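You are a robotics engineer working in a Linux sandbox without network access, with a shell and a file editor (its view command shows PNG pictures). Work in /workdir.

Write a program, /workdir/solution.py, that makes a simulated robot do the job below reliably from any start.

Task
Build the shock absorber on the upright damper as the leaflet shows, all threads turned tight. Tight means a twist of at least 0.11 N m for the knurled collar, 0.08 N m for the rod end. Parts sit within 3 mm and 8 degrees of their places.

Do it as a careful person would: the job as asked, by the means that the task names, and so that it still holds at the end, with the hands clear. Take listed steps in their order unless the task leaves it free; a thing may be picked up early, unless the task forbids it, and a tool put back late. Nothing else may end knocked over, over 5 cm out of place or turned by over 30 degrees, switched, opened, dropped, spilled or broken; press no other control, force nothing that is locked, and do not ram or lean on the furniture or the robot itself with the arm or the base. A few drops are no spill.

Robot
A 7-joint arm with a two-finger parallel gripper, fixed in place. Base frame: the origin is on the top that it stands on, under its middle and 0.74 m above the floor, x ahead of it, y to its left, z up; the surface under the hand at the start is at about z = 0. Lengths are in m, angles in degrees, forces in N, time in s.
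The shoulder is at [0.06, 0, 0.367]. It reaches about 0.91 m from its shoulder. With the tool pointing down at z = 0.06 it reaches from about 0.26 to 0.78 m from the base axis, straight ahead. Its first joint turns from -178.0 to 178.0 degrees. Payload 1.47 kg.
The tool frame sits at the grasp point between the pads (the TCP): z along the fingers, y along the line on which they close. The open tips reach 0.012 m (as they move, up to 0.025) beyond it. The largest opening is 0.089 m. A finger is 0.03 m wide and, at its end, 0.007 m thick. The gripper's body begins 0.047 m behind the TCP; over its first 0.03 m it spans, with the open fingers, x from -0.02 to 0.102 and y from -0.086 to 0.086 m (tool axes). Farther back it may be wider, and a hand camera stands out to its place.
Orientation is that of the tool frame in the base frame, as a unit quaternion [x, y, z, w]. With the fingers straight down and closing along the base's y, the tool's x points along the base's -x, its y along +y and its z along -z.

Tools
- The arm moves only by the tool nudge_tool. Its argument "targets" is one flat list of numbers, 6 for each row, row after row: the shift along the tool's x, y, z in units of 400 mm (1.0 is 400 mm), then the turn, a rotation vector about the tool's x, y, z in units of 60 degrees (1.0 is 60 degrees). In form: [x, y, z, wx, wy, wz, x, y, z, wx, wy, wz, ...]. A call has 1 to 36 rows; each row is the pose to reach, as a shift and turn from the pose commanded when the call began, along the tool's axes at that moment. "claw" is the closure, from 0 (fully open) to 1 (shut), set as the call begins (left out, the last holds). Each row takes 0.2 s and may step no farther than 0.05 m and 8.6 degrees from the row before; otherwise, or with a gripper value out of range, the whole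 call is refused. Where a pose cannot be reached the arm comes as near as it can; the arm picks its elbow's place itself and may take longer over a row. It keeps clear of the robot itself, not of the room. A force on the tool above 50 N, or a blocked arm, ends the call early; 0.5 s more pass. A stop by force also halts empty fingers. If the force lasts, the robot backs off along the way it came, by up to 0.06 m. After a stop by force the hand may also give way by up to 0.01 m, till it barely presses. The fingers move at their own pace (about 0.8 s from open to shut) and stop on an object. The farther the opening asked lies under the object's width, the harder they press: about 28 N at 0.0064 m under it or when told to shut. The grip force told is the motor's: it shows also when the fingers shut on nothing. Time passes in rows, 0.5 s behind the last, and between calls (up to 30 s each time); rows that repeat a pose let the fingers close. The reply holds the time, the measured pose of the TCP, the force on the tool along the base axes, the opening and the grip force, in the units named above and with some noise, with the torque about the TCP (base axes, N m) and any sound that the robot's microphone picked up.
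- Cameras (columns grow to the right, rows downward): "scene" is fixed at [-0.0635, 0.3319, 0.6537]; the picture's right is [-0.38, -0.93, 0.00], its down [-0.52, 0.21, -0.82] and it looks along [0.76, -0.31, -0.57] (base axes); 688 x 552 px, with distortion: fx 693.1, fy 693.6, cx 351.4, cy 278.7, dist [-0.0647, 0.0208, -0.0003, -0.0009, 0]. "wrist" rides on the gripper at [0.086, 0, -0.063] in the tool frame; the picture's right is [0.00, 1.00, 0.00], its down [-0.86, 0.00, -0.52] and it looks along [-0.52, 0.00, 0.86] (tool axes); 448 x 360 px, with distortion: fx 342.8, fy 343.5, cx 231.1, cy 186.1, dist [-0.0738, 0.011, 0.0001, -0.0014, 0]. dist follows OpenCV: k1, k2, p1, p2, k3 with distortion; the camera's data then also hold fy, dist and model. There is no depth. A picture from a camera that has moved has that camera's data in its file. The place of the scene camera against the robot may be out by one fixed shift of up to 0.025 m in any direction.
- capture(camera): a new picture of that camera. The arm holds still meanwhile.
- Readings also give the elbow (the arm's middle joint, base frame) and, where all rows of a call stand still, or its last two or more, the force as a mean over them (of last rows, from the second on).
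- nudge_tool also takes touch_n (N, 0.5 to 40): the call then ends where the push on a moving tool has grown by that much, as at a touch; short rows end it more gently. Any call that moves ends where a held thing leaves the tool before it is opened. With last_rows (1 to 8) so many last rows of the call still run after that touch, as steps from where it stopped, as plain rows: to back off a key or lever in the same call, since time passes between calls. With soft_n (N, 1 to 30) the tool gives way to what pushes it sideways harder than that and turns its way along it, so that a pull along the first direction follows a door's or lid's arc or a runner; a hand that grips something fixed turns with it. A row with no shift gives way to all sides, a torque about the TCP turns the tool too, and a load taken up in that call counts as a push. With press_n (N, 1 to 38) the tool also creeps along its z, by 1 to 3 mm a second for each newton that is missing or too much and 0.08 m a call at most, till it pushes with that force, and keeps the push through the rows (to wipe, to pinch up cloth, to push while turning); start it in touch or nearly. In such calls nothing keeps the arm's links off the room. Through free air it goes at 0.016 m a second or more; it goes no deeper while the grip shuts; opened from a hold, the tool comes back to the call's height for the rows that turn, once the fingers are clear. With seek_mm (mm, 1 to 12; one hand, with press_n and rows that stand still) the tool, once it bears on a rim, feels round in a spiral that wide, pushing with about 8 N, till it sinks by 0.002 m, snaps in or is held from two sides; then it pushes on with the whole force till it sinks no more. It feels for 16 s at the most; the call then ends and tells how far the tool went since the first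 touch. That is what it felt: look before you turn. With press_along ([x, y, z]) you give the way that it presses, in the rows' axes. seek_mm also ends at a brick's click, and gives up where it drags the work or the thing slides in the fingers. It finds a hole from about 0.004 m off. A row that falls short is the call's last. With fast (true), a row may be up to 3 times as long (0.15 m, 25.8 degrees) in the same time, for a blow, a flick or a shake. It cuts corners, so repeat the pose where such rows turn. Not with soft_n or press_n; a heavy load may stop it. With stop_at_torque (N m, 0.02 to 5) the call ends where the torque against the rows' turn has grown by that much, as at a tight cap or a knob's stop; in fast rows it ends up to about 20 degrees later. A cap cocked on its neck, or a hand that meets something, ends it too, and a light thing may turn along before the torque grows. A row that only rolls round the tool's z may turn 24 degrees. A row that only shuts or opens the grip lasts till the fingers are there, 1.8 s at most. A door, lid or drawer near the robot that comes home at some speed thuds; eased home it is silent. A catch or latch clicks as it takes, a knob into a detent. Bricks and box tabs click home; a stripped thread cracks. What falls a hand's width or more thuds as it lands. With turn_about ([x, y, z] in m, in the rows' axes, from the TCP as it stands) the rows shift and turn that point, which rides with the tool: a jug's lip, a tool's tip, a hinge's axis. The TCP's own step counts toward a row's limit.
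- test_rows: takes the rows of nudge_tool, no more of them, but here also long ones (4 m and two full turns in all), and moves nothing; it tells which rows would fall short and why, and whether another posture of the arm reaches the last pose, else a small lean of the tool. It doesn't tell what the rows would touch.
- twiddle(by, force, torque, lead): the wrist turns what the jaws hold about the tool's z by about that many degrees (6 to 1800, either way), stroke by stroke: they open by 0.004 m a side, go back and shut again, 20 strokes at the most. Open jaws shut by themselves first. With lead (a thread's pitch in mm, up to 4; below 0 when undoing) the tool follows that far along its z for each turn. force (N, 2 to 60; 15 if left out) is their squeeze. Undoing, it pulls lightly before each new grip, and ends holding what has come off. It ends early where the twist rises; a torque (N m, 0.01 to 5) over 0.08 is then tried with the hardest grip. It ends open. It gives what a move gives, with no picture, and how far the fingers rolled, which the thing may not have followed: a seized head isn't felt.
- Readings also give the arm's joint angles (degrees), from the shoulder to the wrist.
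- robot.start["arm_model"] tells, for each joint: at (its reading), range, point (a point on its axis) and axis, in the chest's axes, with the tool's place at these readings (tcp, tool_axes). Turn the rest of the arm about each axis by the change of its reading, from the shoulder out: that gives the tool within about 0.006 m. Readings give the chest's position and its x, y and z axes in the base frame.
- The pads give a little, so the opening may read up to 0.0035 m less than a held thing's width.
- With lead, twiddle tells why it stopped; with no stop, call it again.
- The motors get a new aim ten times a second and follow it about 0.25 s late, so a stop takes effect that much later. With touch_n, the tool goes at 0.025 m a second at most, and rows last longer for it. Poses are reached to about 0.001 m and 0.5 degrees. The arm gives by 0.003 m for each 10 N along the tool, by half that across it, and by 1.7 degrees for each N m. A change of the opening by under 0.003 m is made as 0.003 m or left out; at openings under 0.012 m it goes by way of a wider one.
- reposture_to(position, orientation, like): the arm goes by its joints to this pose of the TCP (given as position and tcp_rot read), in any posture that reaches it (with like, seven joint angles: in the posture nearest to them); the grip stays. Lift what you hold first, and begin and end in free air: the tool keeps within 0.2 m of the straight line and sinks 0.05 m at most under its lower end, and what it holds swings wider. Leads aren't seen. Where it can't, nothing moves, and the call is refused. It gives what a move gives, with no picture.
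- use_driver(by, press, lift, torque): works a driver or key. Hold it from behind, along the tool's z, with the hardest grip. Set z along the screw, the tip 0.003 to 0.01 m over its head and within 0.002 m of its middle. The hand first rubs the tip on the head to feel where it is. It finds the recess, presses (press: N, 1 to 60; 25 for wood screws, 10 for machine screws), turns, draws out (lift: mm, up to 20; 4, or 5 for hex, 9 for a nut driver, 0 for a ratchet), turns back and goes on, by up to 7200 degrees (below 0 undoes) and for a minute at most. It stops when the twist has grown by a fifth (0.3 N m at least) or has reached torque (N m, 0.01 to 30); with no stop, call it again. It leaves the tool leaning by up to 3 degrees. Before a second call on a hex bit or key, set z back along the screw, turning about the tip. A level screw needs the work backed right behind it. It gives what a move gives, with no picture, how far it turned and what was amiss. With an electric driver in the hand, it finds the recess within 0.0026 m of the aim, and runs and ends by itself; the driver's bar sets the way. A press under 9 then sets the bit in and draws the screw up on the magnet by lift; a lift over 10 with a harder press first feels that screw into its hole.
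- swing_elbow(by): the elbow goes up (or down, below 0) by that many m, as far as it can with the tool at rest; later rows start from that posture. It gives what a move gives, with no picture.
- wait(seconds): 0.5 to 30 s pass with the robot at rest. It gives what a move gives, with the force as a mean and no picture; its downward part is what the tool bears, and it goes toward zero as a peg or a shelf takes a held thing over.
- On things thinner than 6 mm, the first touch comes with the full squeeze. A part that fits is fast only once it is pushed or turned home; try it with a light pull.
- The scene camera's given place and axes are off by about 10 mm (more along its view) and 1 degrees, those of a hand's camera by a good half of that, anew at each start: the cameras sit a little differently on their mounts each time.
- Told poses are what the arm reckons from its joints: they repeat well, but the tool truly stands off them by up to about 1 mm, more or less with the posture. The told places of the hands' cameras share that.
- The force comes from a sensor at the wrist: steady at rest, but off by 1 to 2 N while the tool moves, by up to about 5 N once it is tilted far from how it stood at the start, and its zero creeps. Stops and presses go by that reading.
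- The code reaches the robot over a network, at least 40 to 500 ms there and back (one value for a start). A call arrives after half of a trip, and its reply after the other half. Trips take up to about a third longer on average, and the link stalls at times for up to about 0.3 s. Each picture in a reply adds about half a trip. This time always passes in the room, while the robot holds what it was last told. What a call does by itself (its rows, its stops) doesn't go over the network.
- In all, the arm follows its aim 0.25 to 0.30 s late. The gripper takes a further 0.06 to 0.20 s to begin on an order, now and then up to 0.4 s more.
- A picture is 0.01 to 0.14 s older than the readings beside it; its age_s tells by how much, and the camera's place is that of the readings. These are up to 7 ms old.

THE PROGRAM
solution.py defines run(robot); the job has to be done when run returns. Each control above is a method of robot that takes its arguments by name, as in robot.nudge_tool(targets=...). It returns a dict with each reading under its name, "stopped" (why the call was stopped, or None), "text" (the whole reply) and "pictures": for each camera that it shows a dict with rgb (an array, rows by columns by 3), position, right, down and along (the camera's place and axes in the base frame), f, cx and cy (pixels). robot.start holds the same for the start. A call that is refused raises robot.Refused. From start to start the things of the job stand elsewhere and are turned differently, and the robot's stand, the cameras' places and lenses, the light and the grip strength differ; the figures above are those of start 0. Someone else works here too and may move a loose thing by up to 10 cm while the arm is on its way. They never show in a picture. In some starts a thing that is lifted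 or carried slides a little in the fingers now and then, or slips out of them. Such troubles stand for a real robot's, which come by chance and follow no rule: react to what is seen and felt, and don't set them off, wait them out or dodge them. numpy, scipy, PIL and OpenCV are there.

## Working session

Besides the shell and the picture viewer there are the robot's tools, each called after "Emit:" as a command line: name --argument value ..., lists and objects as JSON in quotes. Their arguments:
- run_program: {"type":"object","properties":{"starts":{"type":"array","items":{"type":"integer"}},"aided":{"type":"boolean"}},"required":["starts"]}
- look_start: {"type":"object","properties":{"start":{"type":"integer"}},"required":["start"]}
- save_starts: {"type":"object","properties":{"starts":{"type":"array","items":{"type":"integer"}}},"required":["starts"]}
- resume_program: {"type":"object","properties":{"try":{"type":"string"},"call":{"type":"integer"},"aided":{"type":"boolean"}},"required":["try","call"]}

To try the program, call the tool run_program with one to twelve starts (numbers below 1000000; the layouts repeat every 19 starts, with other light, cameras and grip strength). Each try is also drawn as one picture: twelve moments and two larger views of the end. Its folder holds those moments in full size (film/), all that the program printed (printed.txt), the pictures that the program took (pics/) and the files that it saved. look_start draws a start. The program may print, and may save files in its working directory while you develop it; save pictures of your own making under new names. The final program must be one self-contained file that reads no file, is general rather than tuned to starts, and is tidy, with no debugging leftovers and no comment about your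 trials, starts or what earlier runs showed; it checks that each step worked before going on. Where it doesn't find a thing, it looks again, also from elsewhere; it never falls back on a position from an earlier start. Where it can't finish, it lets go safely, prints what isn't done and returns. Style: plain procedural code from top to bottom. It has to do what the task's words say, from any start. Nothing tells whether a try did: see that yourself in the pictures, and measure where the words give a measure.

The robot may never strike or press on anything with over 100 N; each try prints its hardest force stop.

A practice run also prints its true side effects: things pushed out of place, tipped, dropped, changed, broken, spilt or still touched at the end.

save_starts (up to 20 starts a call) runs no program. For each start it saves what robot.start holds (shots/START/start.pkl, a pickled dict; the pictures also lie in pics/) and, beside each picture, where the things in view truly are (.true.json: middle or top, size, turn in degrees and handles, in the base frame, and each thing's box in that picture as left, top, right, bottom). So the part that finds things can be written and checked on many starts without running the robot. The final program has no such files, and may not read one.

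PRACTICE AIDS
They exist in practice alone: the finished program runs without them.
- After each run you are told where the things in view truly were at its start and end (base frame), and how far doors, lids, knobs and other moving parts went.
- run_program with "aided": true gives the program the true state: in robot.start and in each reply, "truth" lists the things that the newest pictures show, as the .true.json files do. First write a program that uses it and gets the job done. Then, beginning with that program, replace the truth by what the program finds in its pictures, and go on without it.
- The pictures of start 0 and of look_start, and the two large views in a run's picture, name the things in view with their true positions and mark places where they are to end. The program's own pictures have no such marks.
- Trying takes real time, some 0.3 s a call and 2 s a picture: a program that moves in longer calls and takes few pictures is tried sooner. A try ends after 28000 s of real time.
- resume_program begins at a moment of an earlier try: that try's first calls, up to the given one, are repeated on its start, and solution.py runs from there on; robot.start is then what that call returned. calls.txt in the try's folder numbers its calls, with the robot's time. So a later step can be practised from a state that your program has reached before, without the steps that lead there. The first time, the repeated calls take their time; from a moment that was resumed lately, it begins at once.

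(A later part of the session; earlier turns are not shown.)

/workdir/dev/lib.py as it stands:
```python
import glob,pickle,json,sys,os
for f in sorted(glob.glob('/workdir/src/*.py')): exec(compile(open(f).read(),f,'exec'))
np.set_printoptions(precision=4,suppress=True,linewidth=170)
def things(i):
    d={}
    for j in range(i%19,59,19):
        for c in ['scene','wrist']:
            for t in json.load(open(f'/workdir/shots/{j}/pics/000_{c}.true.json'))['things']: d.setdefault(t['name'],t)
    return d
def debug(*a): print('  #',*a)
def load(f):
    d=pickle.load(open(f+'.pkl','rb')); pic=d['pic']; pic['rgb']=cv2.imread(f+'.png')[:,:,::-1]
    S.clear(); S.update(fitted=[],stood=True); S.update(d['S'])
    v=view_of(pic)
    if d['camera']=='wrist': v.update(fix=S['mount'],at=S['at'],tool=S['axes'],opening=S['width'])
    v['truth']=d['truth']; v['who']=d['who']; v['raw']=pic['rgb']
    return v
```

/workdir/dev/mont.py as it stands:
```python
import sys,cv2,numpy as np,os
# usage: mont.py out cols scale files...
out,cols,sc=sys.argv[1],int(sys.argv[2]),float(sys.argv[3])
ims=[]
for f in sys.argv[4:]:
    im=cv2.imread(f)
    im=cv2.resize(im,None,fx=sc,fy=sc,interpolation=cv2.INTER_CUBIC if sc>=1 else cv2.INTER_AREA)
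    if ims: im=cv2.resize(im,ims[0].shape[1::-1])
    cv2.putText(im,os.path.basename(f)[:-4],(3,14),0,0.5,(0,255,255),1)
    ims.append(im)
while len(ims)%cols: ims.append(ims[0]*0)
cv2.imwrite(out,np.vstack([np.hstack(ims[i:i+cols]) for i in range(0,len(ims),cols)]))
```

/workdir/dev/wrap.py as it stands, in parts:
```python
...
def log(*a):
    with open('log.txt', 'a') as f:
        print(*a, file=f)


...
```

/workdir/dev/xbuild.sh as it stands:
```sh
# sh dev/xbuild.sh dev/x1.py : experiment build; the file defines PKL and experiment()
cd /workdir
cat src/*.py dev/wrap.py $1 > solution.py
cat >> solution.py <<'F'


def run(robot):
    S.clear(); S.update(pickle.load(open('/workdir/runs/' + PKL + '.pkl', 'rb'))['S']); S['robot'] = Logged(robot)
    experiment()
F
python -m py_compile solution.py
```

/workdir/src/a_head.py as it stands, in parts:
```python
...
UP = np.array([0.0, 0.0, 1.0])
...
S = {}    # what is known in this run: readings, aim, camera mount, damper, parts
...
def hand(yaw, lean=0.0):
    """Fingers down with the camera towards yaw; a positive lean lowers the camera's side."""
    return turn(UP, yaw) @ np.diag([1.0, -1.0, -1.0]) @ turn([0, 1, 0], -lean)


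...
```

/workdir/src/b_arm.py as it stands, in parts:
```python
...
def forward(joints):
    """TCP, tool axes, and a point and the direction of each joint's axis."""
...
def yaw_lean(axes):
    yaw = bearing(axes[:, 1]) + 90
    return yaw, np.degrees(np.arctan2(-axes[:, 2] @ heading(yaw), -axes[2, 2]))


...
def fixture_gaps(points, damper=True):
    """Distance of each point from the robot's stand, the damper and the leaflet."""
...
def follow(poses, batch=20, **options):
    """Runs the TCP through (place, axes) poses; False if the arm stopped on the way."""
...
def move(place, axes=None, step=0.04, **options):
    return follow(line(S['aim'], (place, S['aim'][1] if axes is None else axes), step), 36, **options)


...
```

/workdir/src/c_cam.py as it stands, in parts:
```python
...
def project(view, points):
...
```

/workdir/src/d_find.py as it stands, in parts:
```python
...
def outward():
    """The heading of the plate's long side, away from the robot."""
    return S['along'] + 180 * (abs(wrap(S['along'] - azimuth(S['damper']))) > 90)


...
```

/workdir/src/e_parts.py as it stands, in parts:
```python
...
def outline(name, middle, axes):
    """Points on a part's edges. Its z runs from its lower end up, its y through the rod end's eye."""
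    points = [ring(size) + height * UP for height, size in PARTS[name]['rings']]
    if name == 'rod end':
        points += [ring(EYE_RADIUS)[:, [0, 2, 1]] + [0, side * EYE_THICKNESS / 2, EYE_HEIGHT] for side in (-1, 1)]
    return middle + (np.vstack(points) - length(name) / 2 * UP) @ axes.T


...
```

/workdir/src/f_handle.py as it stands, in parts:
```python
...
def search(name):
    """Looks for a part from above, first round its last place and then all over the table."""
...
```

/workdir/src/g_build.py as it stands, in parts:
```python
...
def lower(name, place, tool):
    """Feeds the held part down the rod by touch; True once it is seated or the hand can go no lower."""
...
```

Emit:
run_program --starts '[3,5,6,7,8,9,10,11]' --aided true

```text
start 3: the program ran to its end; ended at 736 s after 370 calls; force stops 0; side effects: none; picture: runs/027_start3/film.png
truly, at the start (base frame, m): short spring middle [0.413, 0.375, 0.011], turned 116.0 degrees; spring divider middle [0.302, 0.055, 0.005], turned -100.0 degrees; bump stop middle [0.571, 0.379, 0.007], turned -56.0 degrees; long spring middle [0.481, 0.306, 0.024], turned 85.0 degrees; spring cup middle [0.326, 0.265, 0.006], turned 80.0 degrees; knurled collar middle [0.384, 0.162, 0.005], turned -24.0 degrees; rod end middle [0.296, 0.196, 0.006], turned -121.0 degrees
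truly, at the end (base frame, m): short spring middle [0.413, 0.244, 0.052], turned 118.0 degrees; spring divider middle [0.413, 0.244, 0.065], turned -67.0 degrees; bump stop middle [0.414, 0.244, 0.088], turned -48.0 degrees; long spring middle [0.413, 0.243, 0.09], turned 94.0 degrees; spring cup middle [0.413, 0.244, 0.116], turned 81.0 degrees; knurled collar middle [0.414, 0.244, 0.037], turned -14.0 degrees; rod end middle [0.414, 0.244, 0.138], turned 46.0 degrees; leaflet middle [0.544, 0.086, 0.133], turned -135.0 degrees
The shock absorber is built.

start 5: the program ran to its end; ended at 504 s after 314 calls; force stops 0; side effects: shock end is still touched; picture: runs/027_start5/film.png
truly, at the start (base frame, m): short spring middle [0.514, -0.245, 0.011], turned 143.0 degrees; spring divider middle [0.279, -0.193, 0.005], turned -124.0 degrees; bump stop middle [0.458, -0.415, 0.007], turned -55.0 degrees; long spring middle [0.451, -0.347, 0.024], turned -39.0 degrees; spring cup middle [0.497, -0.522, 0.006], turned 110.0 degrees; knurled collar middle [0.589, -0.356, 0.005], turned -142.0 degrees; rod end middle [0.464, -0.09, 0.006], turned 122.0 degrees; leaflet middle [0.227, -0.402, 0.133], turned 135.0 degrees
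truly, at the end (base frame, m): short spring middle [0.385, -0.272, 0.052], turned 121.0 degrees; spring divider middle [0.385, -0.272, 0.065], turned -106.0 degrees; bump stop middle [0.386, -0.273, 0.088], turned -54.0 degrees; long spring middle [0.385, -0.272, 0.09], turned -32.0 degrees; spring cup middle [0.385, -0.272, 0.116], turned 117.0 degrees; knurled collar middle [0.385, -0.272, 0.037], turned -149.0 degrees; rod end middle [0.389, -0.276, 0.145], turned -45.0 degrees; leaflet middle [0.227, -0.402, 0.133], turned 135.0 degrees
Not finished: the rod end does not go on

start 6: the program ran to its end; ended at 598 s after 353 calls; force stops 0; side effects: shock end is still touched; picture: runs/027_start6/film.png
truly, at the start (base frame, m): short spring middle [0.262, 0.502, 0.011], turned -75.0 degrees; spring divider middle [0.159, 0.201, 0.005], turned 81.0 degrees; bump stop middle [0.438, 0.362, 0.007], turned -123.0 degrees; long spring middle [0.328, 0.453, 0.024], turned -171.0 degrees; spring cup middle [0.432, 0.538, 0.006], turned 42.0 degrees; knurled collar middle [0.186, 0.4, 0.005], turned 27.0 degrees; rod end middle [0.252, 0.267, 0.006], turned -104.0 degrees; leaflet middle [0.499, 0.216, 0.133], turned -137.0 degrees
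truly, at the end (base frame, m): short spring middle [0.342, 0.315, 0.052], turned -90.0 degrees; spring divider middle [0.343, 0.315, 0.065], turned 126.0 degrees; bump stop middle [0.343, 0.315, 0.088], turned -120.0 degrees; long spring middle [0.343, 0.315, 0.09], turned 177.0 degrees; spring cup middle [0.343, 0.315, 0.116], turned 32.0 degrees; knurled collar middle [0.343, 0.315, 0.037], turned 0.0 degrees; rod end middle [0.346, 0.317, 0.145], turned -135.0 degrees; leaflet middle [0.499, 0.216, 0.133], turned -137.0 degrees
Not finished: the rod end does not go on

start 7: the program ran to its end; ended at 754 s after 391 calls; force stops 1, the hardest at 50 N; side effects: none; picture: runs/027_start7/film.png
truly, at the start (base frame, m): short spring middle [0.318, 0.342, 0.011], turned 7.0 degrees; spring divider middle [0.315, 0.428, 0.005], turned 163.0 degrees; bump stop middle [0.427, 0.582, 0.007], turned -169.0 degrees; long spring middle [0.395, 0.55, 0.024], turned -111.0 degrees; spring cup middle [0.475, 0.477, 0.006], turned -2.0 degrees; knurled collar middle [0.385, 0.464, 0.005], turned 47.0 degrees; rod end middle [0.455, 0.533, 0.006], turned 93.0 degrees; leaflet middle [0.494, 0.247, 0.133], turned -140.0 degrees
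truly, at the end (base frame, m): short spring middle [0.413, 0.385, 0.052], turned 1.0 degrees; spring divider middle [0.414, 0.385, 0.065], turned 150.0 degrees; bump stop middle [0.414, 0.385, 0.088], turned -160.0 degrees; long spring middle [0.414, 0.386, 0.09], turned -124.0 degrees; spring cup middle [0.414, 0.385, 0.116], turned -29.0 degrees; knurled collar middle [0.414, 0.385, 0.037], turned 4.0 degrees; rod end middle [0.414, 0.385, 0.138], turned 45.0 degrees; leaflet middle [0.494, 0.247, 0.133], turned -140.0 degrees
The shock absorber is built.

start 8: the program ran to its end; ended at 724 s after 371 calls; force stops 0; side effects: none; picture: runs/027_start8/film.png
truly, at the start (base frame, m): short spring middle [0.285, -0.197, 0.011], turned -156.0 degrees; spring divider middle [0.321, -0.112, 0.005], turned 16.0 degrees; bump stop middle [0.557, -0.506, 0.007], turned 86.0 degrees; long spring middle [0.483, -0.398, 0.024], turned 119.0 degrees; spring cup middle [0.447, -0.325, 0.006], turned -12.0 degrees; knurled collar middle [0.533, -0.294, 0.005], turned -53.0 degrees; rod end middle [0.401, -0.164, 0.006], turned 22.0 degrees
truly, at the end (base frame, m): short spring middle [0.349, -0.308, 0.052], turned -153.0 degrees; spring divider middle [0.35, -0.308, 0.065], turned -3.0 degrees; bump stop middle [0.35, -0.308, 0.088], turned 86.0 degrees; long spring middle [0.35, -0.307, 0.09], turned 118.0 degrees; spring cup middle [0.35, -0.308, 0.116], turned -17.0 degrees; knurled collar middle [0.35, -0.308, 0.037], turned -72.0 degrees; rod end middle [0.35, -0.308, 0.138], turned -45.0 degrees; leaflet middle [0.172, -0.368, 0.133], turned 137.0 degrees
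The shock absorber is built.

start 9: the program ran to its end; ended at 747 s after 376 calls; force stops 0; side effects: none; picture: runs/027_start9/film.png
truly, at the start (base frame, m): short spring middle [0.537, 0.54, 0.011], turned 61.0 degrees; spring divider middle [0.286, 0.506, 0.005], turned -109.0 degrees; bump stop middle [0.355, 0.556, 0.007], turned 131.0 degrees; long spring middle [0.328, 0.292, 0.024], turned -68.0 degrees; spring cup middle [0.25, 0.345, 0.006], turned -74.0 degrees; knurled collar middle [0.513, 0.447, 0.005], turned 156.0 degrees; rod end middle [0.443, 0.502, 0.006], turned 120.0 degrees
truly, at the end (base frame, m): short spring middle [0.413, 0.385, 0.052], turned 62.0 degrees; spring divider middle [0.413, 0.385, 0.065], turned -129.0 degrees; bump stop middle [0.414, 0.385, 0.088], turned 114.0 degrees; long spring middle [0.413, 0.385, 0.09], turned -69.0 degrees; spring cup middle [0.414, 0.385, 0.116], turned -90.0 degrees; knurled collar middle [0.414, 0.385, 0.037], turned 149.0 degrees; rod end middle [0.414, 0.385, 0.138], turned 45.0 degrees; leaflet middle [0.544, 0.227, 0.133], turned -135.0 degrees
The shock absorber is built.

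start 10: the program ran to its end; ended at 868 s after 443 calls; force stops 0; side effects: none; picture: runs/027_start10/film.png
truly, at the start (base frame, m): short spring middle [0.791, -0.077, 0.011], turned 163.0 degrees; spring divider middle [0.419, 0.042, 0.005], turned -120.0 degrees; bump stop middle [0.402, -0.027, 0.007], turned 149.0 degrees; long spring middle [0.614, 0.03, 0.024], turned -128.0 degrees; spring cup middle [0.693, -0.04, 0.006], turned 44.0 degrees; knurled collar middle [0.483, 0.058, 0.005], turned -22.0 degrees; rod end middle [0.728, 0.082, 0.006], turned 12.0 degrees; leaflet middle [0.51, -0.219, 0.133], turned 180.0 degrees
truly, at the end (base frame, m): short spring middle [0.515, -0.02, 0.052], turned 163.0 degrees; spring divider middle [0.515, -0.019, 0.065], turned -127.0 degrees; bump stop middle [0.515, -0.02, 0.088], turned 174.0 degrees; long spring middle [0.515, -0.019, 0.09], turned -126.0 degrees; spring cup middle [0.515, -0.02, 0.116], turned 48.0 degrees; knurled collar middle [0.515, -0.02, 0.037], turned -71.0 degrees; rod end middle [0.515, -0.02, 0.138], turned -179.0 degrees; leaflet middle [0.51, -0.219, 0.133], turned 180.0 degrees
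The shock absorber is built.

start 11: the program ran to its end; ended at 829 s after 420 calls; force stops 0; side effects: none; picture: runs/027_start11/film.png
truly, at the start (base frame, m): short spring middle [0.602, 0.241, 0.011], turned 72.0 degrees; spring divider middle [0.275, 0.173, 0.005], turned 122.0 degrees; bump stop middle [0.548, 0.157, 0.007], turned 111.0 degrees; long spring middle [0.599, 0.164, 0.024], turned -169.0 degrees; spring cup middle [0.703, 0.194, 0.006], turned 130.0 degrees; knurled collar middle [0.468, 0.21, 0.005], turned -72.0 degrees; rod end middle [0.681, 0.07, 0.006], turned -109.0 degrees; leaflet middle [0.4, -0.121, 0.133], turned -180.0 degrees
truly, at the end (base frame, m): short spring middle [0.465, 0.08, 0.052], turned 37.0 degrees; spring divider middle [0.465, 0.08, 0.065], turned 75.0 degrees; bump stop middle [0.465, 0.08, 0.088], turned 94.0 degrees; long spring middle [0.466, 0.08, 0.09], turned 174.0 degrees; spring cup middle [0.465, 0.08, 0.116], turned 102.0 degrees; knurled collar middle [0.465, 0.08, 0.037], turned -96.0 degrees; rod end middle [0.465, 0.08, 0.138], turned -180.0 degrees; leaflet middle [0.4, -0.121, 0.133], turned -180.0 degrees
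The shock absorber is built.
```

```bash
cd /workdir
python dev/sum.py runs/027_*; for s in 5 6; do grep -E '# (depth rod|push)|PIC.*(put_on|take<fetch) TRUE' runs/027_start$s/log.txt | awk '/take<fetch/{n=0} {L[n++]=$0} END{for(i=0;i<n&&i<14;i++)print L[i]}' | cut -c1-100 | tr -s ' ' | tr '\n' ' '; echo; done
```

```text
== 027_start3 c369 t735 The shock absorber is built.
    knr:62.6 shg:52.4 spr:71.2 70.4 62.6 bup:128.0 80.5 log:65.6 spp:115.8 110.3 rod:127.7
    C 0.533 1444.169 -18.669 | ! posture [ 92.   7. -47. 162.  23.  14.  50.] [ 40.   4.   0. 163.   0.  13.  66.] | R 0.359 2162.393 -2.393
== 027_start5 c313 t504 Not finished: the rod end does not go on
    knr:61.5 shg:51.3 spr:62.1 bup:81.2 log:65.9 spp:128.2 122.1 109.9 rod:130.4 130.5 132.8 132.6 130.7 132.9 132.6
    C 0.355 1454.125 90.480 | ! posture [ 56.  68. -59. 116.  11.  48. 109.] [  1.  40.   0. 112. -53.  66. 151.] | SLIDE@045 [-1.4  0.4  3. ] tilt 0 | SLIDE@046 [-0.9 -0.1  2.5] tilt 0
== 027_start6 c352 t598 Not finished: the rod end does not go on
    knr:62.5 shg:51.8 spr:71.1 64.0 62.7 bup:128.2 81.2 log:73.7 65.8 spp:128.6 128.3 122.1 110.3 rod:130.6 130.6 132.7 130.8 130.8 131.1 132.6 133.0
    SLIDE@016 [-0.1 -0.7  2.8] tilt 2 | C 0.420 1454.0 -30.5 | ! travel off [  0.    0.  -12.5] | ! posture [ 15.  36.  51. 127. -46.  38. -58.] [ 67.  22.   0. 131.  -0.  27. -90.] | SLIDE@050 [-0.9  0.3  2.5] tilt 0 | SLIDE@051 [0.1 0.4 2.8] tilt 2
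== 027_start7 c390 t753 The shock absorber is built.
    knr:63.7 shg:52.5 spr:70.9 70.7 62.2 bup:80.8 log:65.7 spp:108.0 rod:130.0 128.1
    ! posture [  68.  -45.  -47.  134.  -31.   82. -144.] [   6.  -28.    0.  136.   -0.   72. -174.] | c3 t5 rep 0 mend_posture<travel<find_damper STOP the force on the tool passed its limit at 50 N (the readings are  | ! travel off [-102.   -18.1  -22.3] | C 0.174 1443.076 4.423 | SLIDE@037 [ 0.4  0.1 -2.6] tilt 1 | R 0.399 2163.636 -3.636
== 027_start8 c370 t724 The shock absorber is built.
    knr:62.8 shg:51.6 spr:62.9 bup:80.8 log:66.1 spp:109.7 rod:127.9
    ! posture [  7.  10. -53. 138.  13.  37.  79.] [-47.   6.   0. 138.   0.  36.  88.] | C 0.193 1437.616 -11.116 | ! posture [ 10.   7. -56. 138.   8.  39.  -7.] [-47.   4.   0. 138.   0.  39.  -2.] | R 0.520 2164.006 -4.006
== 027_start9 c375 t747 The shock absorber is built.
    knr:62.7 shg:52.6 spr:62.9 bup:80.8 log:66.0 spp:126.1 119.6 106.9 rod:127.9
    C 0.353 1457.442 87.557 | SLIDE@039 [-0.3  0.5 -2.3] tilt 0 | R 0.239 2161.853 -1.853
== 027_start10 c442 t867 The shock absorber is built.
    knr:71.6 62.5 shg:52.9 spr:61.9 bup:80.8 log:65.7 spp:110.0 rod:127.7
    ! posture [-94. -50.  63. 121.  43.  87. 136.] [ -7. -14.   0. 125.   0.  69. 173.] | C 0.223 1448.663 85.336 | R 0.200 2161.414 -1.414
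== 027_start11 c419 t829 The shock absorber is built.
    knr:72.6 63.1 shg:54.1 51.8 spr:69.1 63.6 bup:129.5 128.6 115.0 81.0 log:65.6 spp:128.1 109.1 rod:128.0
    ! posture [-100.  -50.   64.  121.   43.   88.  130.] [-13. -14.   0. 124.  -0.  70. 167.] | C 0.191 1445.367 39.632 | SLIDE@047 [-2.2  1.6  0.3] tilt 0 | R 0.269 2162.081 -2.081
c282 PIC 044 wrist look<take<fetch TRUE in hand [ 1.1 0.3 23.1] tilt 0 yaw -106.0 c285 PIC 045 wrist look<put_on TRUE in hand [-0.3 0.7 26.1] tilt 0 yaw -45.0  # depth rod end 0.1304 [0.3 0.1] False  # push [-2.4 0.1 -5.2] 0.1304  # depth rod end 0.1305 [-0.3 -0.1] False  # push [ 0.6 0.4 -4.2] 0.1304  # depth rod end 0.1328 [-2.8 0.8] False  # push [-0.8 0.6 -5.8] 0.1325  # depth rod end 0.1326 [ 2.8 -0.4] False  # push [-0.2 0.2 -3.7] 0.1325  # depth rod end 0.1307 [ 0.1 -0. ] False  # push [ 0.7 0.6 -4.1] 0.1307  # depth rod end 0.1329 [-5.1 -0.4] False  # push [-1. 0. -4.1] 0.1328 
c318 PIC 049 wrist look<take<fetch TRUE in hand [-1.1 -0.2 22.9] tilt 0 yaw -24.0 c321 PIC 050 wrist look<put_on TRUE in hand [-2. 0.1 25.4] tilt 0 yaw -135.0  # depth rod end 0.1306 [1.6 0.1] False  # push [ 2.5 -0.4 -3.3] 0.1306  # depth rod end 0.1306 [1.6 0.1] False  # push [-0.5 -0.1 -5. ] 0.1305  # depth rod end 0.1327 [-2.4 -0.1] False  # push [-0.1 -0.5 -5.9] 0.1325  # depth rod end 0.1308 [1.7 0. ] False  # push [-2.5 -0.2 -5.5] 0.1308  # depth rod end 0.1308 [ 1.9 -0.2] False  # push [-0.1 -0.6 -4.2] 0.1308  # depth rod end 0.1311 [0.6 0.1] False  # push [ 1.3 -0.3 -6. ] 0.1311 
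```

```bash
cd /workdir && head -9 runs/027_start7/log.txt | sed -E 's/ T \[[^]]*\]//' | cut -c1-200; grep -B3 -A6 'travel off' runs/027_start6/log.txt | sed -E 's/ T \[[^]]*\]//' | cut -c1-220 | head -8; python - <<'E'
import pickle,numpy as np
from scipy.spatial.transform import Rotation as R
for i in range(19):
    s=pickle.load(open(f'/workdir/shots/{i}/start.pkl','rb')); print(i,np.round(s['position'],2).tolist(),np.round(s['joint angles']).astype(int).tolist(),end=' | ' if i%2==0 else '\n')
E
python dev/mont.py /tmp/m.png 2 0.9 shots/7/pics/000_scene.png shots/7/pics/000_wrist.png
```

```text
c1 t1 nud 1 move<find_damper  p [394.7  37.7 369.9] yl 180.0 0.0 e [ 0.2  0.6 -0.1] F [0.3, -0.2, 0.1] w 0.0887 j [  68  -45  -47  134  -31   82 -144]  
  # ! posture [  68.  -45.  -47.  134.  -31.   82. -144.] [   6.  -28.    0.  136.   -0.   72. -174.]
c2 t2 nud 1 move<rise<mend_posture<travel  p [394.7  37.8 370. ] yl 180.0 0.0 e [0.  0.1 0.1] F [0.0, -0.1, 0.2] w 0.0887 j [  68  -45  -47  134  -31   82 -144]  
c3 t5 rep 0 mend_posture<travel<find_damper  p [448.2  59.1 432.8] yl 22.2 -1.3 e [53.5 21.4 62.9] F [-0.1, 0.5, 0.2] w 0.0887 j [ 12 -19   0 119  -6  77  -9] STOP the force on the tool passed its lim
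c4 t11 nud 24 travel<find_damper  p [309.7 381.5 347.7] yl 204.7 0.9 e [-102.   -18.1  -22.3] F [0.1, 0.0, 0.1] w 0.0887 j [  44   -2   14  115   -5   69 -144]  
  # ! travel off [-102.   -18.1  -22.3]
c5 t12 nud 3 travel<find_damper  p [412.4 399.3 369.9] yl 188.6 -0.1 e [ 0.7 -0.3 -0.1] F [0.2, 0.1, 0.4] w 0.0887 j [  39   11   10   96   -2   73 -139]  
c6 t17 nud 18 travel<find_damper  p [446.6 438.7 329.6] yl 48.4 -15.2 e [ 0.4 -0.1 -0. ] F [0.0, -0.3, -0.3] w 0.0887 j [ 48  11   1 107   0  46   1]  
c7 PIC 000 wrist look<find_damper 
c171 PIC 027 wrist look<take<fetch TRUE in hand [ 7.3  0.6 26. ] tilt 0 yaw 81.0
c172 t344 nud 2 move<rise<take<fetch  p [166.5 199.8  78.7] yl 13.2 29.9 e [  0.1   0.4 -12.2] F [1.2, -0.7, 0.1] w 0.0312 j [ 53  11  -3 156  28  41  11]  
c173 t346 nud 8 travel<set_down<fetch  p [220.3 409.4  73.7] yl 68.6 30.1 e [  0.    0.  -12.5] F [0.0, -0.5, -0.2] w 0.0312 j [ 67  41   2 103  -2  67   1]  
  # ! travel off [  0.    0.  -12.5]
c174 t347 nud 1 travel<set_down<fetch  p [220.2 408.8  86.7] yl 68.9 29.7 e [-0.1 -0.6  0.5] F [0.2, 0.0, 0.0] w 0.0312 j [ 66  39   2 104  -2  67   1]  
c175 t349 nud 2 move<set_down<fetch  p [220.  409.4  39.3] yl 68.9 29.7 e [-0.3  0.   0.1] F [0.4, -0.4, -0.1] w 0.0312 j [ 66  45   3 102  -2  63   1]  
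c176 t352 nud 12 move<set_down<fetch {'touch_n': 2} p [220.1 409.8  31.3] yl 68.9 29.7 e [-0.2  0.4  3.1] F [-0.1, -0.4, 0.1] w 0.0312 j [ 66  46   3 102  -2  62   1] STOP stopped in row 12: the force on the tool changed
c177 t353 nud 3 jaws<let_go<set_down<fetch {'claw': 0.492} p [220.1 409.8  31.3] yl 68.9 29.7 e [0. 0. 0.] F [0.0, -0.3, -0.2] w 0.0448 j [ 66  46   3 102  -2  62   1]  
0 [0.31, -0.24, 0.34] [-50, -25, 6, 138, 3, 66, 134] | 1 [0.33, 0.14, 0.32] [55, -36, -24, 148, -16, 66, -138]
2 [0.31, -0.2, 0.32] [-54, -30, 14, 146, 8, 64, 135] | 3 [0.31, 0.37, 0.37] [50, -5, 6, 116, 1, 69, -124]
4 [0.2, -0.47, 0.42] [-72, 2, -1, 100, 0, 78, 107] | 5 [0.29, -0.3, 0.36] [-58, -20, 5, 132, 2, 68, 125]
6 [0.39, 0.24, 0.36] [44, -12, -8, 125, -2, 67, -143] | 7 [0.39, 0.04, 0.38] [69, -45, -46, 133, -31, 83, -144]
8 [0.48, -0.24, 0.4] [-30, 0, 0, 105, 0, 75, 150] | 9 [0.1, 0.49, 0.38] [79, 2, 7, 106, 0, 73, -95]
10 [0.46, -0.05, 0.34] [-94, -51, 66, 125, 45, 84, 135] | 11 [0.45, -0.09, 0.34] [-100, -51, 66, 124, 45, 84, 129]
12 [0.28, -0.25, 0.34] [-54, -28, 5, 140, 3, 68, 129] | 13 [0.44, -0.01, 0.42] [75, -42, -55, 118, -33, 89, -151]
14 [0.09, -0.38, 0.32] [-92, -16, 6, 135, 2, 61, 93] | 15 [0.45, 0.04, 0.4] [84, -42, -58, 120, -35, 86, -143]
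16 [0.45, -0.11, 0.33] [-104, -54, 67, 126, 48, 85, 125] | 17 [0.46, 0.17, 0.36] [101, -27, -68, 120, -26, 73, -136]
18 [0.11, -0.52, 0.41] [-82, 9, -3, 92, 0, 79, 95] | 
```

View /tmp/m.png

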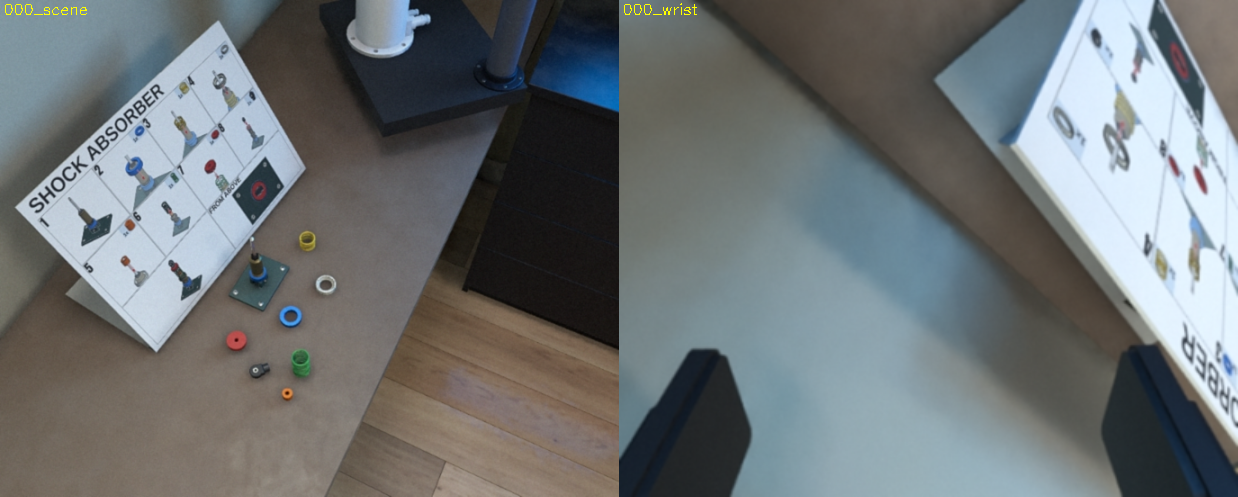

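```bash
cd /workdir && python - <<'E'
exec(open('dev/lib.py').read())
import re
for d in sorted(glob.glob('runs/02[27]_*')):
    v=load(sorted(glob.glob(d+'/*.pkl'))[-1][:-4]); foot,yaw=S['leaflet']; worst=(9,)
    for l in list(open(d+'/log.txt'))[8:]:
        m=re.search(r' j \[(.*?)\]',l)
        if m:
            j=np.array(m[1].split(),float); P=forward(j)[2]; arm=np.linspace(P[3],P[5],6)
            g=fixture_gaps(arm,False).min()
            if g<worst[0]: worst=(round(g,3),j.astype(int).tolist(),l.split()[4][:30])
    print(d[5:],*worst)
ims=[]
for f in ('5/044','5/045','6/015','6/016','6/049','6/050'):
    ims.append(np.clip(1.4*cv2.resize(cv2.imread('runs/027_start%s.png'%f)[200:350,160:300],None,fx=1.7,fy=1.7,interpolation=cv2.INTER_CUBIC),0,255))
cv2.imwrite('/tmp/m.png',np.hstack(ims))
E
```

```text
022_start0 0.174 [-37, 48, 29, 107, -38, 35, -65] move<take<fetch
022_start1 0.15 [60, 28, 9, 154, 23, -12, -19] jaws<let_go<set_down<fetch
022_start2 0.188 [-21, 20, 10, 169, 19, -10, -15] jaws<take<fetch
022_start3 0.184 [45, 22, 0, 159, 17, -1, 59] move<take<stand_up<fetch
022_start4 0.177 [-51, 17, -7, 167, 36, 6, -26] move<take<fetch
022_start5 0.162 [-20, -56, -13, 161, -14, 60, 12] travel<overviews<survey
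027_start10 0.207 [-3, 73, -6, 52, 7, 46, -3] jaws<take<fetch
027_start11 0.16 [18, -56, 3, 161, 3, 59, -2] travel<overviews<survey
027_start3 0.183 [7, 21, 15, 168, 35, -10, -26] move<take<fetch
027_start5 0.159 [-19, -56, -13, 160, -15, 60, 13] travel<overviews<survey
027_start6 0.179 [52, 24, 1, 154, -13, 1, 78] jaws<take<stand_up<fetch
027_start7 0.158 [52, -30, -3, 147, -2, 47, 2] travel<overviews<survey
027_start8 0.185 [-21, -59, -22, 160, -25, 64, 21] travel<overviews<survey
027_start9 0.194 [76, 29, -10, 141, 26, 12, -20] jaws<take<fetch[ WARN:0@1.314] global loadsave.cpp:1063 imwrite_ Unsupported depth image for selected encoder is fallbacked to CV_8U.
```

View /tmp/m.png

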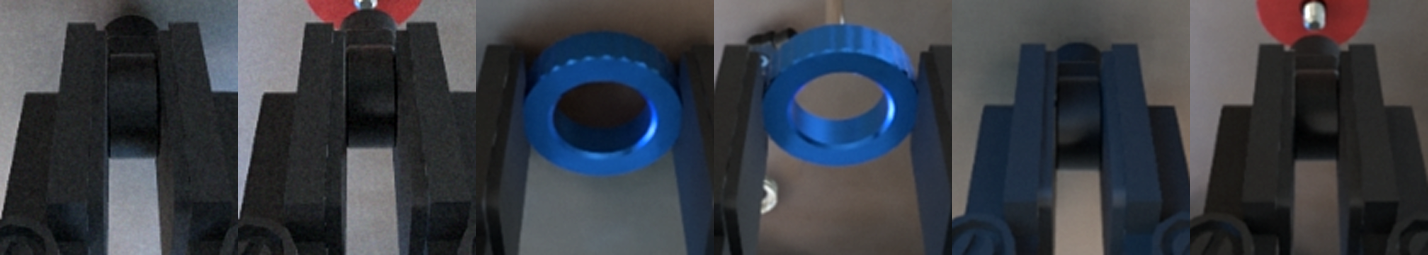

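```bash
cd /workdir && cat >> src/e_parts.py <<'E'


def level_edges(view):
    slope = cv2.Sobel(cv2.GaussianBlur(np.log(view['rgb']), (0, 0), 0.8), cv2.CV_32F, 0, 1, scale=1 / 8)
    size = np.linalg.norm(slope, axis=2)
    return size ** 2 / (size ** 2 + 0.06 ** 2)


def spot_slide(first, view, name, hold):
    """How far a part has slid out of the fingers since the first view, and how well it then matches."""
    body = outline(name, *hold)
    pixels = project(first, first['at'] + body @ first['tool'].T)
    mask = cv2.fillConvexPoly(np.zeros(first['rgb'].shape[:2], np.uint8), cv2.convexHull(pixels.astype(np.int32)), 1)
    rows, columns = np.nonzero(cv2.dilate(cv2.erode(mask, np.ones((1, 11))), np.ones((15, 1))))
    before, edges = level_edges(first)[rows, columns], level_edges(view)
    slides, scores = np.arange(-0.006, 0.0121, 0.0002), []
    for slide in slides:
        moved = project(first, first['at'] + (body + [0, 0, slide]) @ first['tool'].T)
        to_row, to_column = (np.polyval(np.polyfit(pixels[:, k], moved[:, k], 1), own)
                             for k, own in ((1, rows), (0, columns)))
        after = cv2.remap(edges, *(np.float32(own[None]) for own in (to_column, to_row)), cv2.INTER_LINEAR)
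        scores.append(np.corrcoef(before, after[0])[0, 1])
    return slides[np.argmax(scores)], max(scores)
E
cat > dev/t7.py <<'E'
exec(open('dev/lib.py').read())
R={}
for d in sys.argv[1:]:
    first=None
    for f in sorted(glob.glob(d+'/*.pkl')):
        p=pickle.load(open(f,'rb')); n=p['S']['held']
        if not n or n not in p['truth']: continue
        v=load(f[:-4]); t=S['axes'].T@(np.array(p['truth'][n]['centre'])-S['at'])*1000
        if 'take' in p['who']: first=v; t0=t; hold=S['hold']; continue
        s,q=spot_slide(first,v,n,hold)
        R.setdefault(n,[]).append((s*1000,q))
        if abs(s)>0.0008 or abs(t-t0)[2]>1.6 or q<0.45: print(f[5:-4],n,'slide %.1f q %.2f true'%(s*1000,q),(t-t0).round(1),p['truth'][n]['tilt'])
for n,r in R.items():
    r=np.array(r); k=abs(r[:,0])<0.8; print(n,len(r),'mean %.2f sd %.2f'%(r[k,0].mean(),r[k,0].std()),'q min %.2f med %.2f'%(r[:,1].min(),np.median(r[:,1])))
E
python dev/t7.py runs/02[0127]_*
```

```text
020_start0/025 spring divider slide -0.0 q 0.39 true [-0.2 -0.  -0. ] 0
020_start1/027 spring divider slide -0.0 q 0.26 true [ 1.1 -0.6  1.1] 0
021_start0/025 spring divider slide -0.0 q 0.36 true [0.4 0.3 0.3] 0
021_start1/027 spring divider slide -0.0 q 0.25 true [ 0.2 -0.1  0.1] 0
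021_start2/027 spring divider slide 0.2 q 0.41 true [-0.1 -0.3 -0.1] 0
021_start2/033 bump stop slide -2.0 q 0.60 true [ 0.7 -0.3 -1.7] 0
021_start3/025 spring divider slide -0.2 q 0.32 true [-0.4  0.4  0.7] 1
022_start0/025 spring divider slide -0.2 q 0.41 true [-0.4 -0.1  0.8] 0
022_start1/027 spring divider slide -0.2 q 0.31 true [ 0.7 -0.3  0.6] 0
022_start2/025 spring divider slide -0.0 q 0.41 true [ 0.2 -0.6  0.1] 0
022_start3/025 spring divider slide 0.2 q 0.31 true [0.4 0.1 0.8] 0
022_start4/029 spring divider slide -0.0 q 0.35 true [-0.2 -0.4  0.4] 0
022_start5/025 spring divider slide -0.2 q 0.31 true [-0.6 -0.7  0.4] 0
027_start10/027 spring divider slide 0.2 q 0.33 true [-0.9  0.2  0.4] 0
027_start11/027 spring divider slide -0.8 q 0.39 true [0.  0.5 0.5] 0
027_start11/031 bump stop slide -0.2 q 0.24 true [0.5 0.5 0.3] 0
027_start11/039 spring cup slide -0.8 q 0.73 true [ 0.3  0.7 -1.2] 1
027_start11/047 rod end slide -0.4 q 0.42 true [-2.3  1.6  0.3] 0
027_start3/025 spring divider slide -0.2 q 0.31 true [-0.  -0.1  0.1] 0
027_start5/025 spring divider slide -0.2 q 0.36 true [-0.   0.5  0.3] 0
027_start5/045 rod end slide 2.6 q 0.54 true [-1.4  0.4  3. ] 0
027_start5/046 rod end slide 2.8 q 0.54 true [-0.9 -0.1  2.5] 0
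027_start6/016 knurled collar slide 2.4 q 0.77 true [-0.1 -0.7  2.8] 2
027_start6/030 spring divider slide 0.4 q 0.45 true [-0.5 -0.3  0.6] 0
027_start6/050 rod end slide 2.4 q 0.43 true [-0.8  0.3  2.5] 0
027_start6/051 rod end slide 2.8 q 0.51 true [0.1 0.4 2.8] 2
027_start7/037 spring cup slide -2.0 q 0.82 true [ 0.3  0.1 -2.6] 1
027_start8/027 spring divider slide 0.2 q 0.39 true [0.4 0.2 0.8] 0
027_start9/027 spring divider slide 0.2 q 0.31 true [ 0.  -0.6  0.4] 0
027_start9/039 spring cup slide -2.6 q 0.76 true [-0.3  0.5 -2.3] 0
knurled collar 20 mean -0.19 sd 0.04 q min 0.64 med 0.75
short spring 20 mean -0.10 sd 0.17 q min 0.51 med 0.64
spring divider 20 mean 0.02 sd 0.18 q min 0.25 med 0.35
bump stop 20 mean -0.19 sd 0.04 q min 0.24 med 0.59
long spring 20 mean -0.04 sd 0.08 q min 0.54 med 0.73
spring cup 20 mean -0.20 sd 0.00 q min 0.73 med 0.79
rod end 16 mean -0.27 sd 0.09 q min 0.42 med 0.56
```

```bash
cd /workdir
grep -E -A2 'PIC.*put_on TRUE' runs/027_start3/log.txt | tail -3 | cut -c1-90; cat > dev/x1.py <<'E'
PKL='027_start3/045'
def experiment():
    top=S['aim']; y=outward()
    for press in (0.0,0.001):
        move(top[0],hand(y))
        move(top[0]-0.018*UP,step=0.004,touch_n=3); p=S['at']; idle=S['force']; out=[]
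        for a in (0,3,6,12,30,12,3,0,-5):
            move(p-press*UP); move(p-press*UP,hand(y-a)); f=S['force'][2]-idle[2]
            follow([(p+0.0015*UP,hand(y-a))]*3); out.append('%d: %.1f/%.1f'%(a,f,S['force'][2]-idle[2]))
        print(press,*out)
E
sh dev/xbuild.sh dev/x1.py
```

```text
c282 PIC 045 wrist look<put_on TRUE in hand [-0.4 -0.1 22.7] tilt 1 yaw 45.0
c283 t521 nud 1 move<settle<put_on  p [413.7 244.3 179.4] yl 45.5 -0.0 e [-0.   0.1 -0.5] 
c284 t523 nud 5 move<lower<put_on {'touch_n': 3} p [413.9 244.5 165.6] yl 45.4 -0.0 e [0.2
```

Emit:
resume_program --try "027_start3" --call 283

```text
start 3: the program ran to its end; ended at 584 s after 58 calls; force stops 0; side effects: shock end is still touched; picture: runs/028_start3/film.png
truly, at the start (base frame, m): short spring middle [0.413, 0.375, 0.011], turned 116.0 degrees; spring divider middle [0.302, 0.055, 0.005], turned -100.0 degrees; bump stop middle [0.571, 0.379, 0.007], turned -56.0 degrees; long spring middle [0.481, 0.306, 0.024], turned 85.0 degrees; spring cup middle [0.326, 0.265, 0.006], turned 80.0 degrees; knurled collar middle [0.384, 0.162, 0.005], turned -24.0 degrees; rod end middle [0.296, 0.196, 0.006], turned -121.0 degrees
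truly, at the end (base frame, m): short spring middle [0.413, 0.244, 0.052], turned 118.0 degrees; spring divider middle [0.413, 0.244, 0.065], turned -67.0 degrees; bump stop middle [0.414, 0.244, 0.088], turned -48.0 degrees; long spring middle [0.413, 0.243, 0.09], turned 94.0 degrees; spring cup middle [0.413, 0.244, 0.116], turned 81.0 degrees; knurled collar middle [0.414, 0.244, 0.037], turned -14.0 degrees; rod end middle [0.414, 0.244, 0.144], turned 50.0 degrees; leaflet middle [0.544, 0.086, 0.133], turned -135.0 degrees
0.0 0: -0.2/-0.3 3: -0.6/-0.5 6: -0.5/-0.3 12: -0.5/-0.6 30: -0.2/-6.0 12: -0.6/-0.5 3: -0.3/-0.5 0: -0.3/-0.6 -5: -0.6/-0.8
0.001 0: 2.3/-0.4 3: 2.3/-0.7 6: 1.9/-1.0 12: 2.1/-0.7 30: 2.3/-6.2 12: 1.9/-0.6 3: 2.1/-1.0 0: 2.2/-0.6 -5: 2.2/-0.7
```

```bash
cd /workdir && cat > dev/x1.py <<'E'
PKL='027_start3/045'
def experiment():
    top=S['aim']; y=outward()
    move(top[0]-0.018*UP,step=0.004,touch_n=3); p=S['at']; idle=S['force']; out=[]
    for a in (14,16,18,20,22,24,26,28):
        move(p-0.001*UP,hand(y)); y0=yaw_lean(S['axes'])[0]
        move(p-0.001*UP,hand(y-a))
        follow([(p+0.0015*UP,hand(y-a))]*3); out.append('%d(%.1f): %.1f'%(a,y0-yaw_lean(S['axes'])[0],S['force'][2]-idle[2]))
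        move(p,hand(y-a)); move(p,hand(y)); move(p+0.005*UP)
    print(*out)
E
sh dev/xbuild.sh dev/x1.py
```

```text
(no output)
```

Emit:
resume_program --try "027_start3" --call 283

```text
start 3: the program ran to its end; ended at 576 s after 49 calls; force stops 0; side effects: shock end is still touched; picture: runs/029_start3/film.png
truly, at the start (base frame, m): short spring middle [0.413, 0.375, 0.011], turned 116.0 degrees; spring divider middle [0.302, 0.055, 0.005], turned -100.0 degrees; bump stop middle [0.571, 0.379, 0.007], turned -56.0 degrees; long spring middle [0.481, 0.306, 0.024], turned 85.0 degrees; spring cup middle [0.326, 0.265, 0.006], turned 80.0 degrees; knurled collar middle [0.384, 0.162, 0.005], turned -24.0 degrees; rod end middle [0.296, 0.196, 0.006], turned -121.0 degrees
truly, at the end (base frame, m): short spring middle [0.413, 0.244, 0.052], turned 118.0 degrees; spring divider middle [0.413, 0.244, 0.065], turned -67.0 degrees; bump stop middle [0.414, 0.244, 0.088], turned -48.0 degrees; long spring middle [0.413, 0.243, 0.09], turned 94.0 degrees; spring cup middle [0.413, 0.244, 0.116], turned 81.0 degrees; knurled collar middle [0.414, 0.244, 0.037], turned -14.0 degrees; rod end middle [0.414, 0.244, 0.143], turned 45.0 degrees; leaflet middle [0.544, 0.086, 0.133], turned -135.0 degrees
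14(14.2): -3.6 16(16.1): -3.5 18(17.6): -3.9 20(19.4): -3.9 22(21.6): -3.6 24(23.6): -3.4 26(26.3): -4.0 28(28.3): -3.6
```

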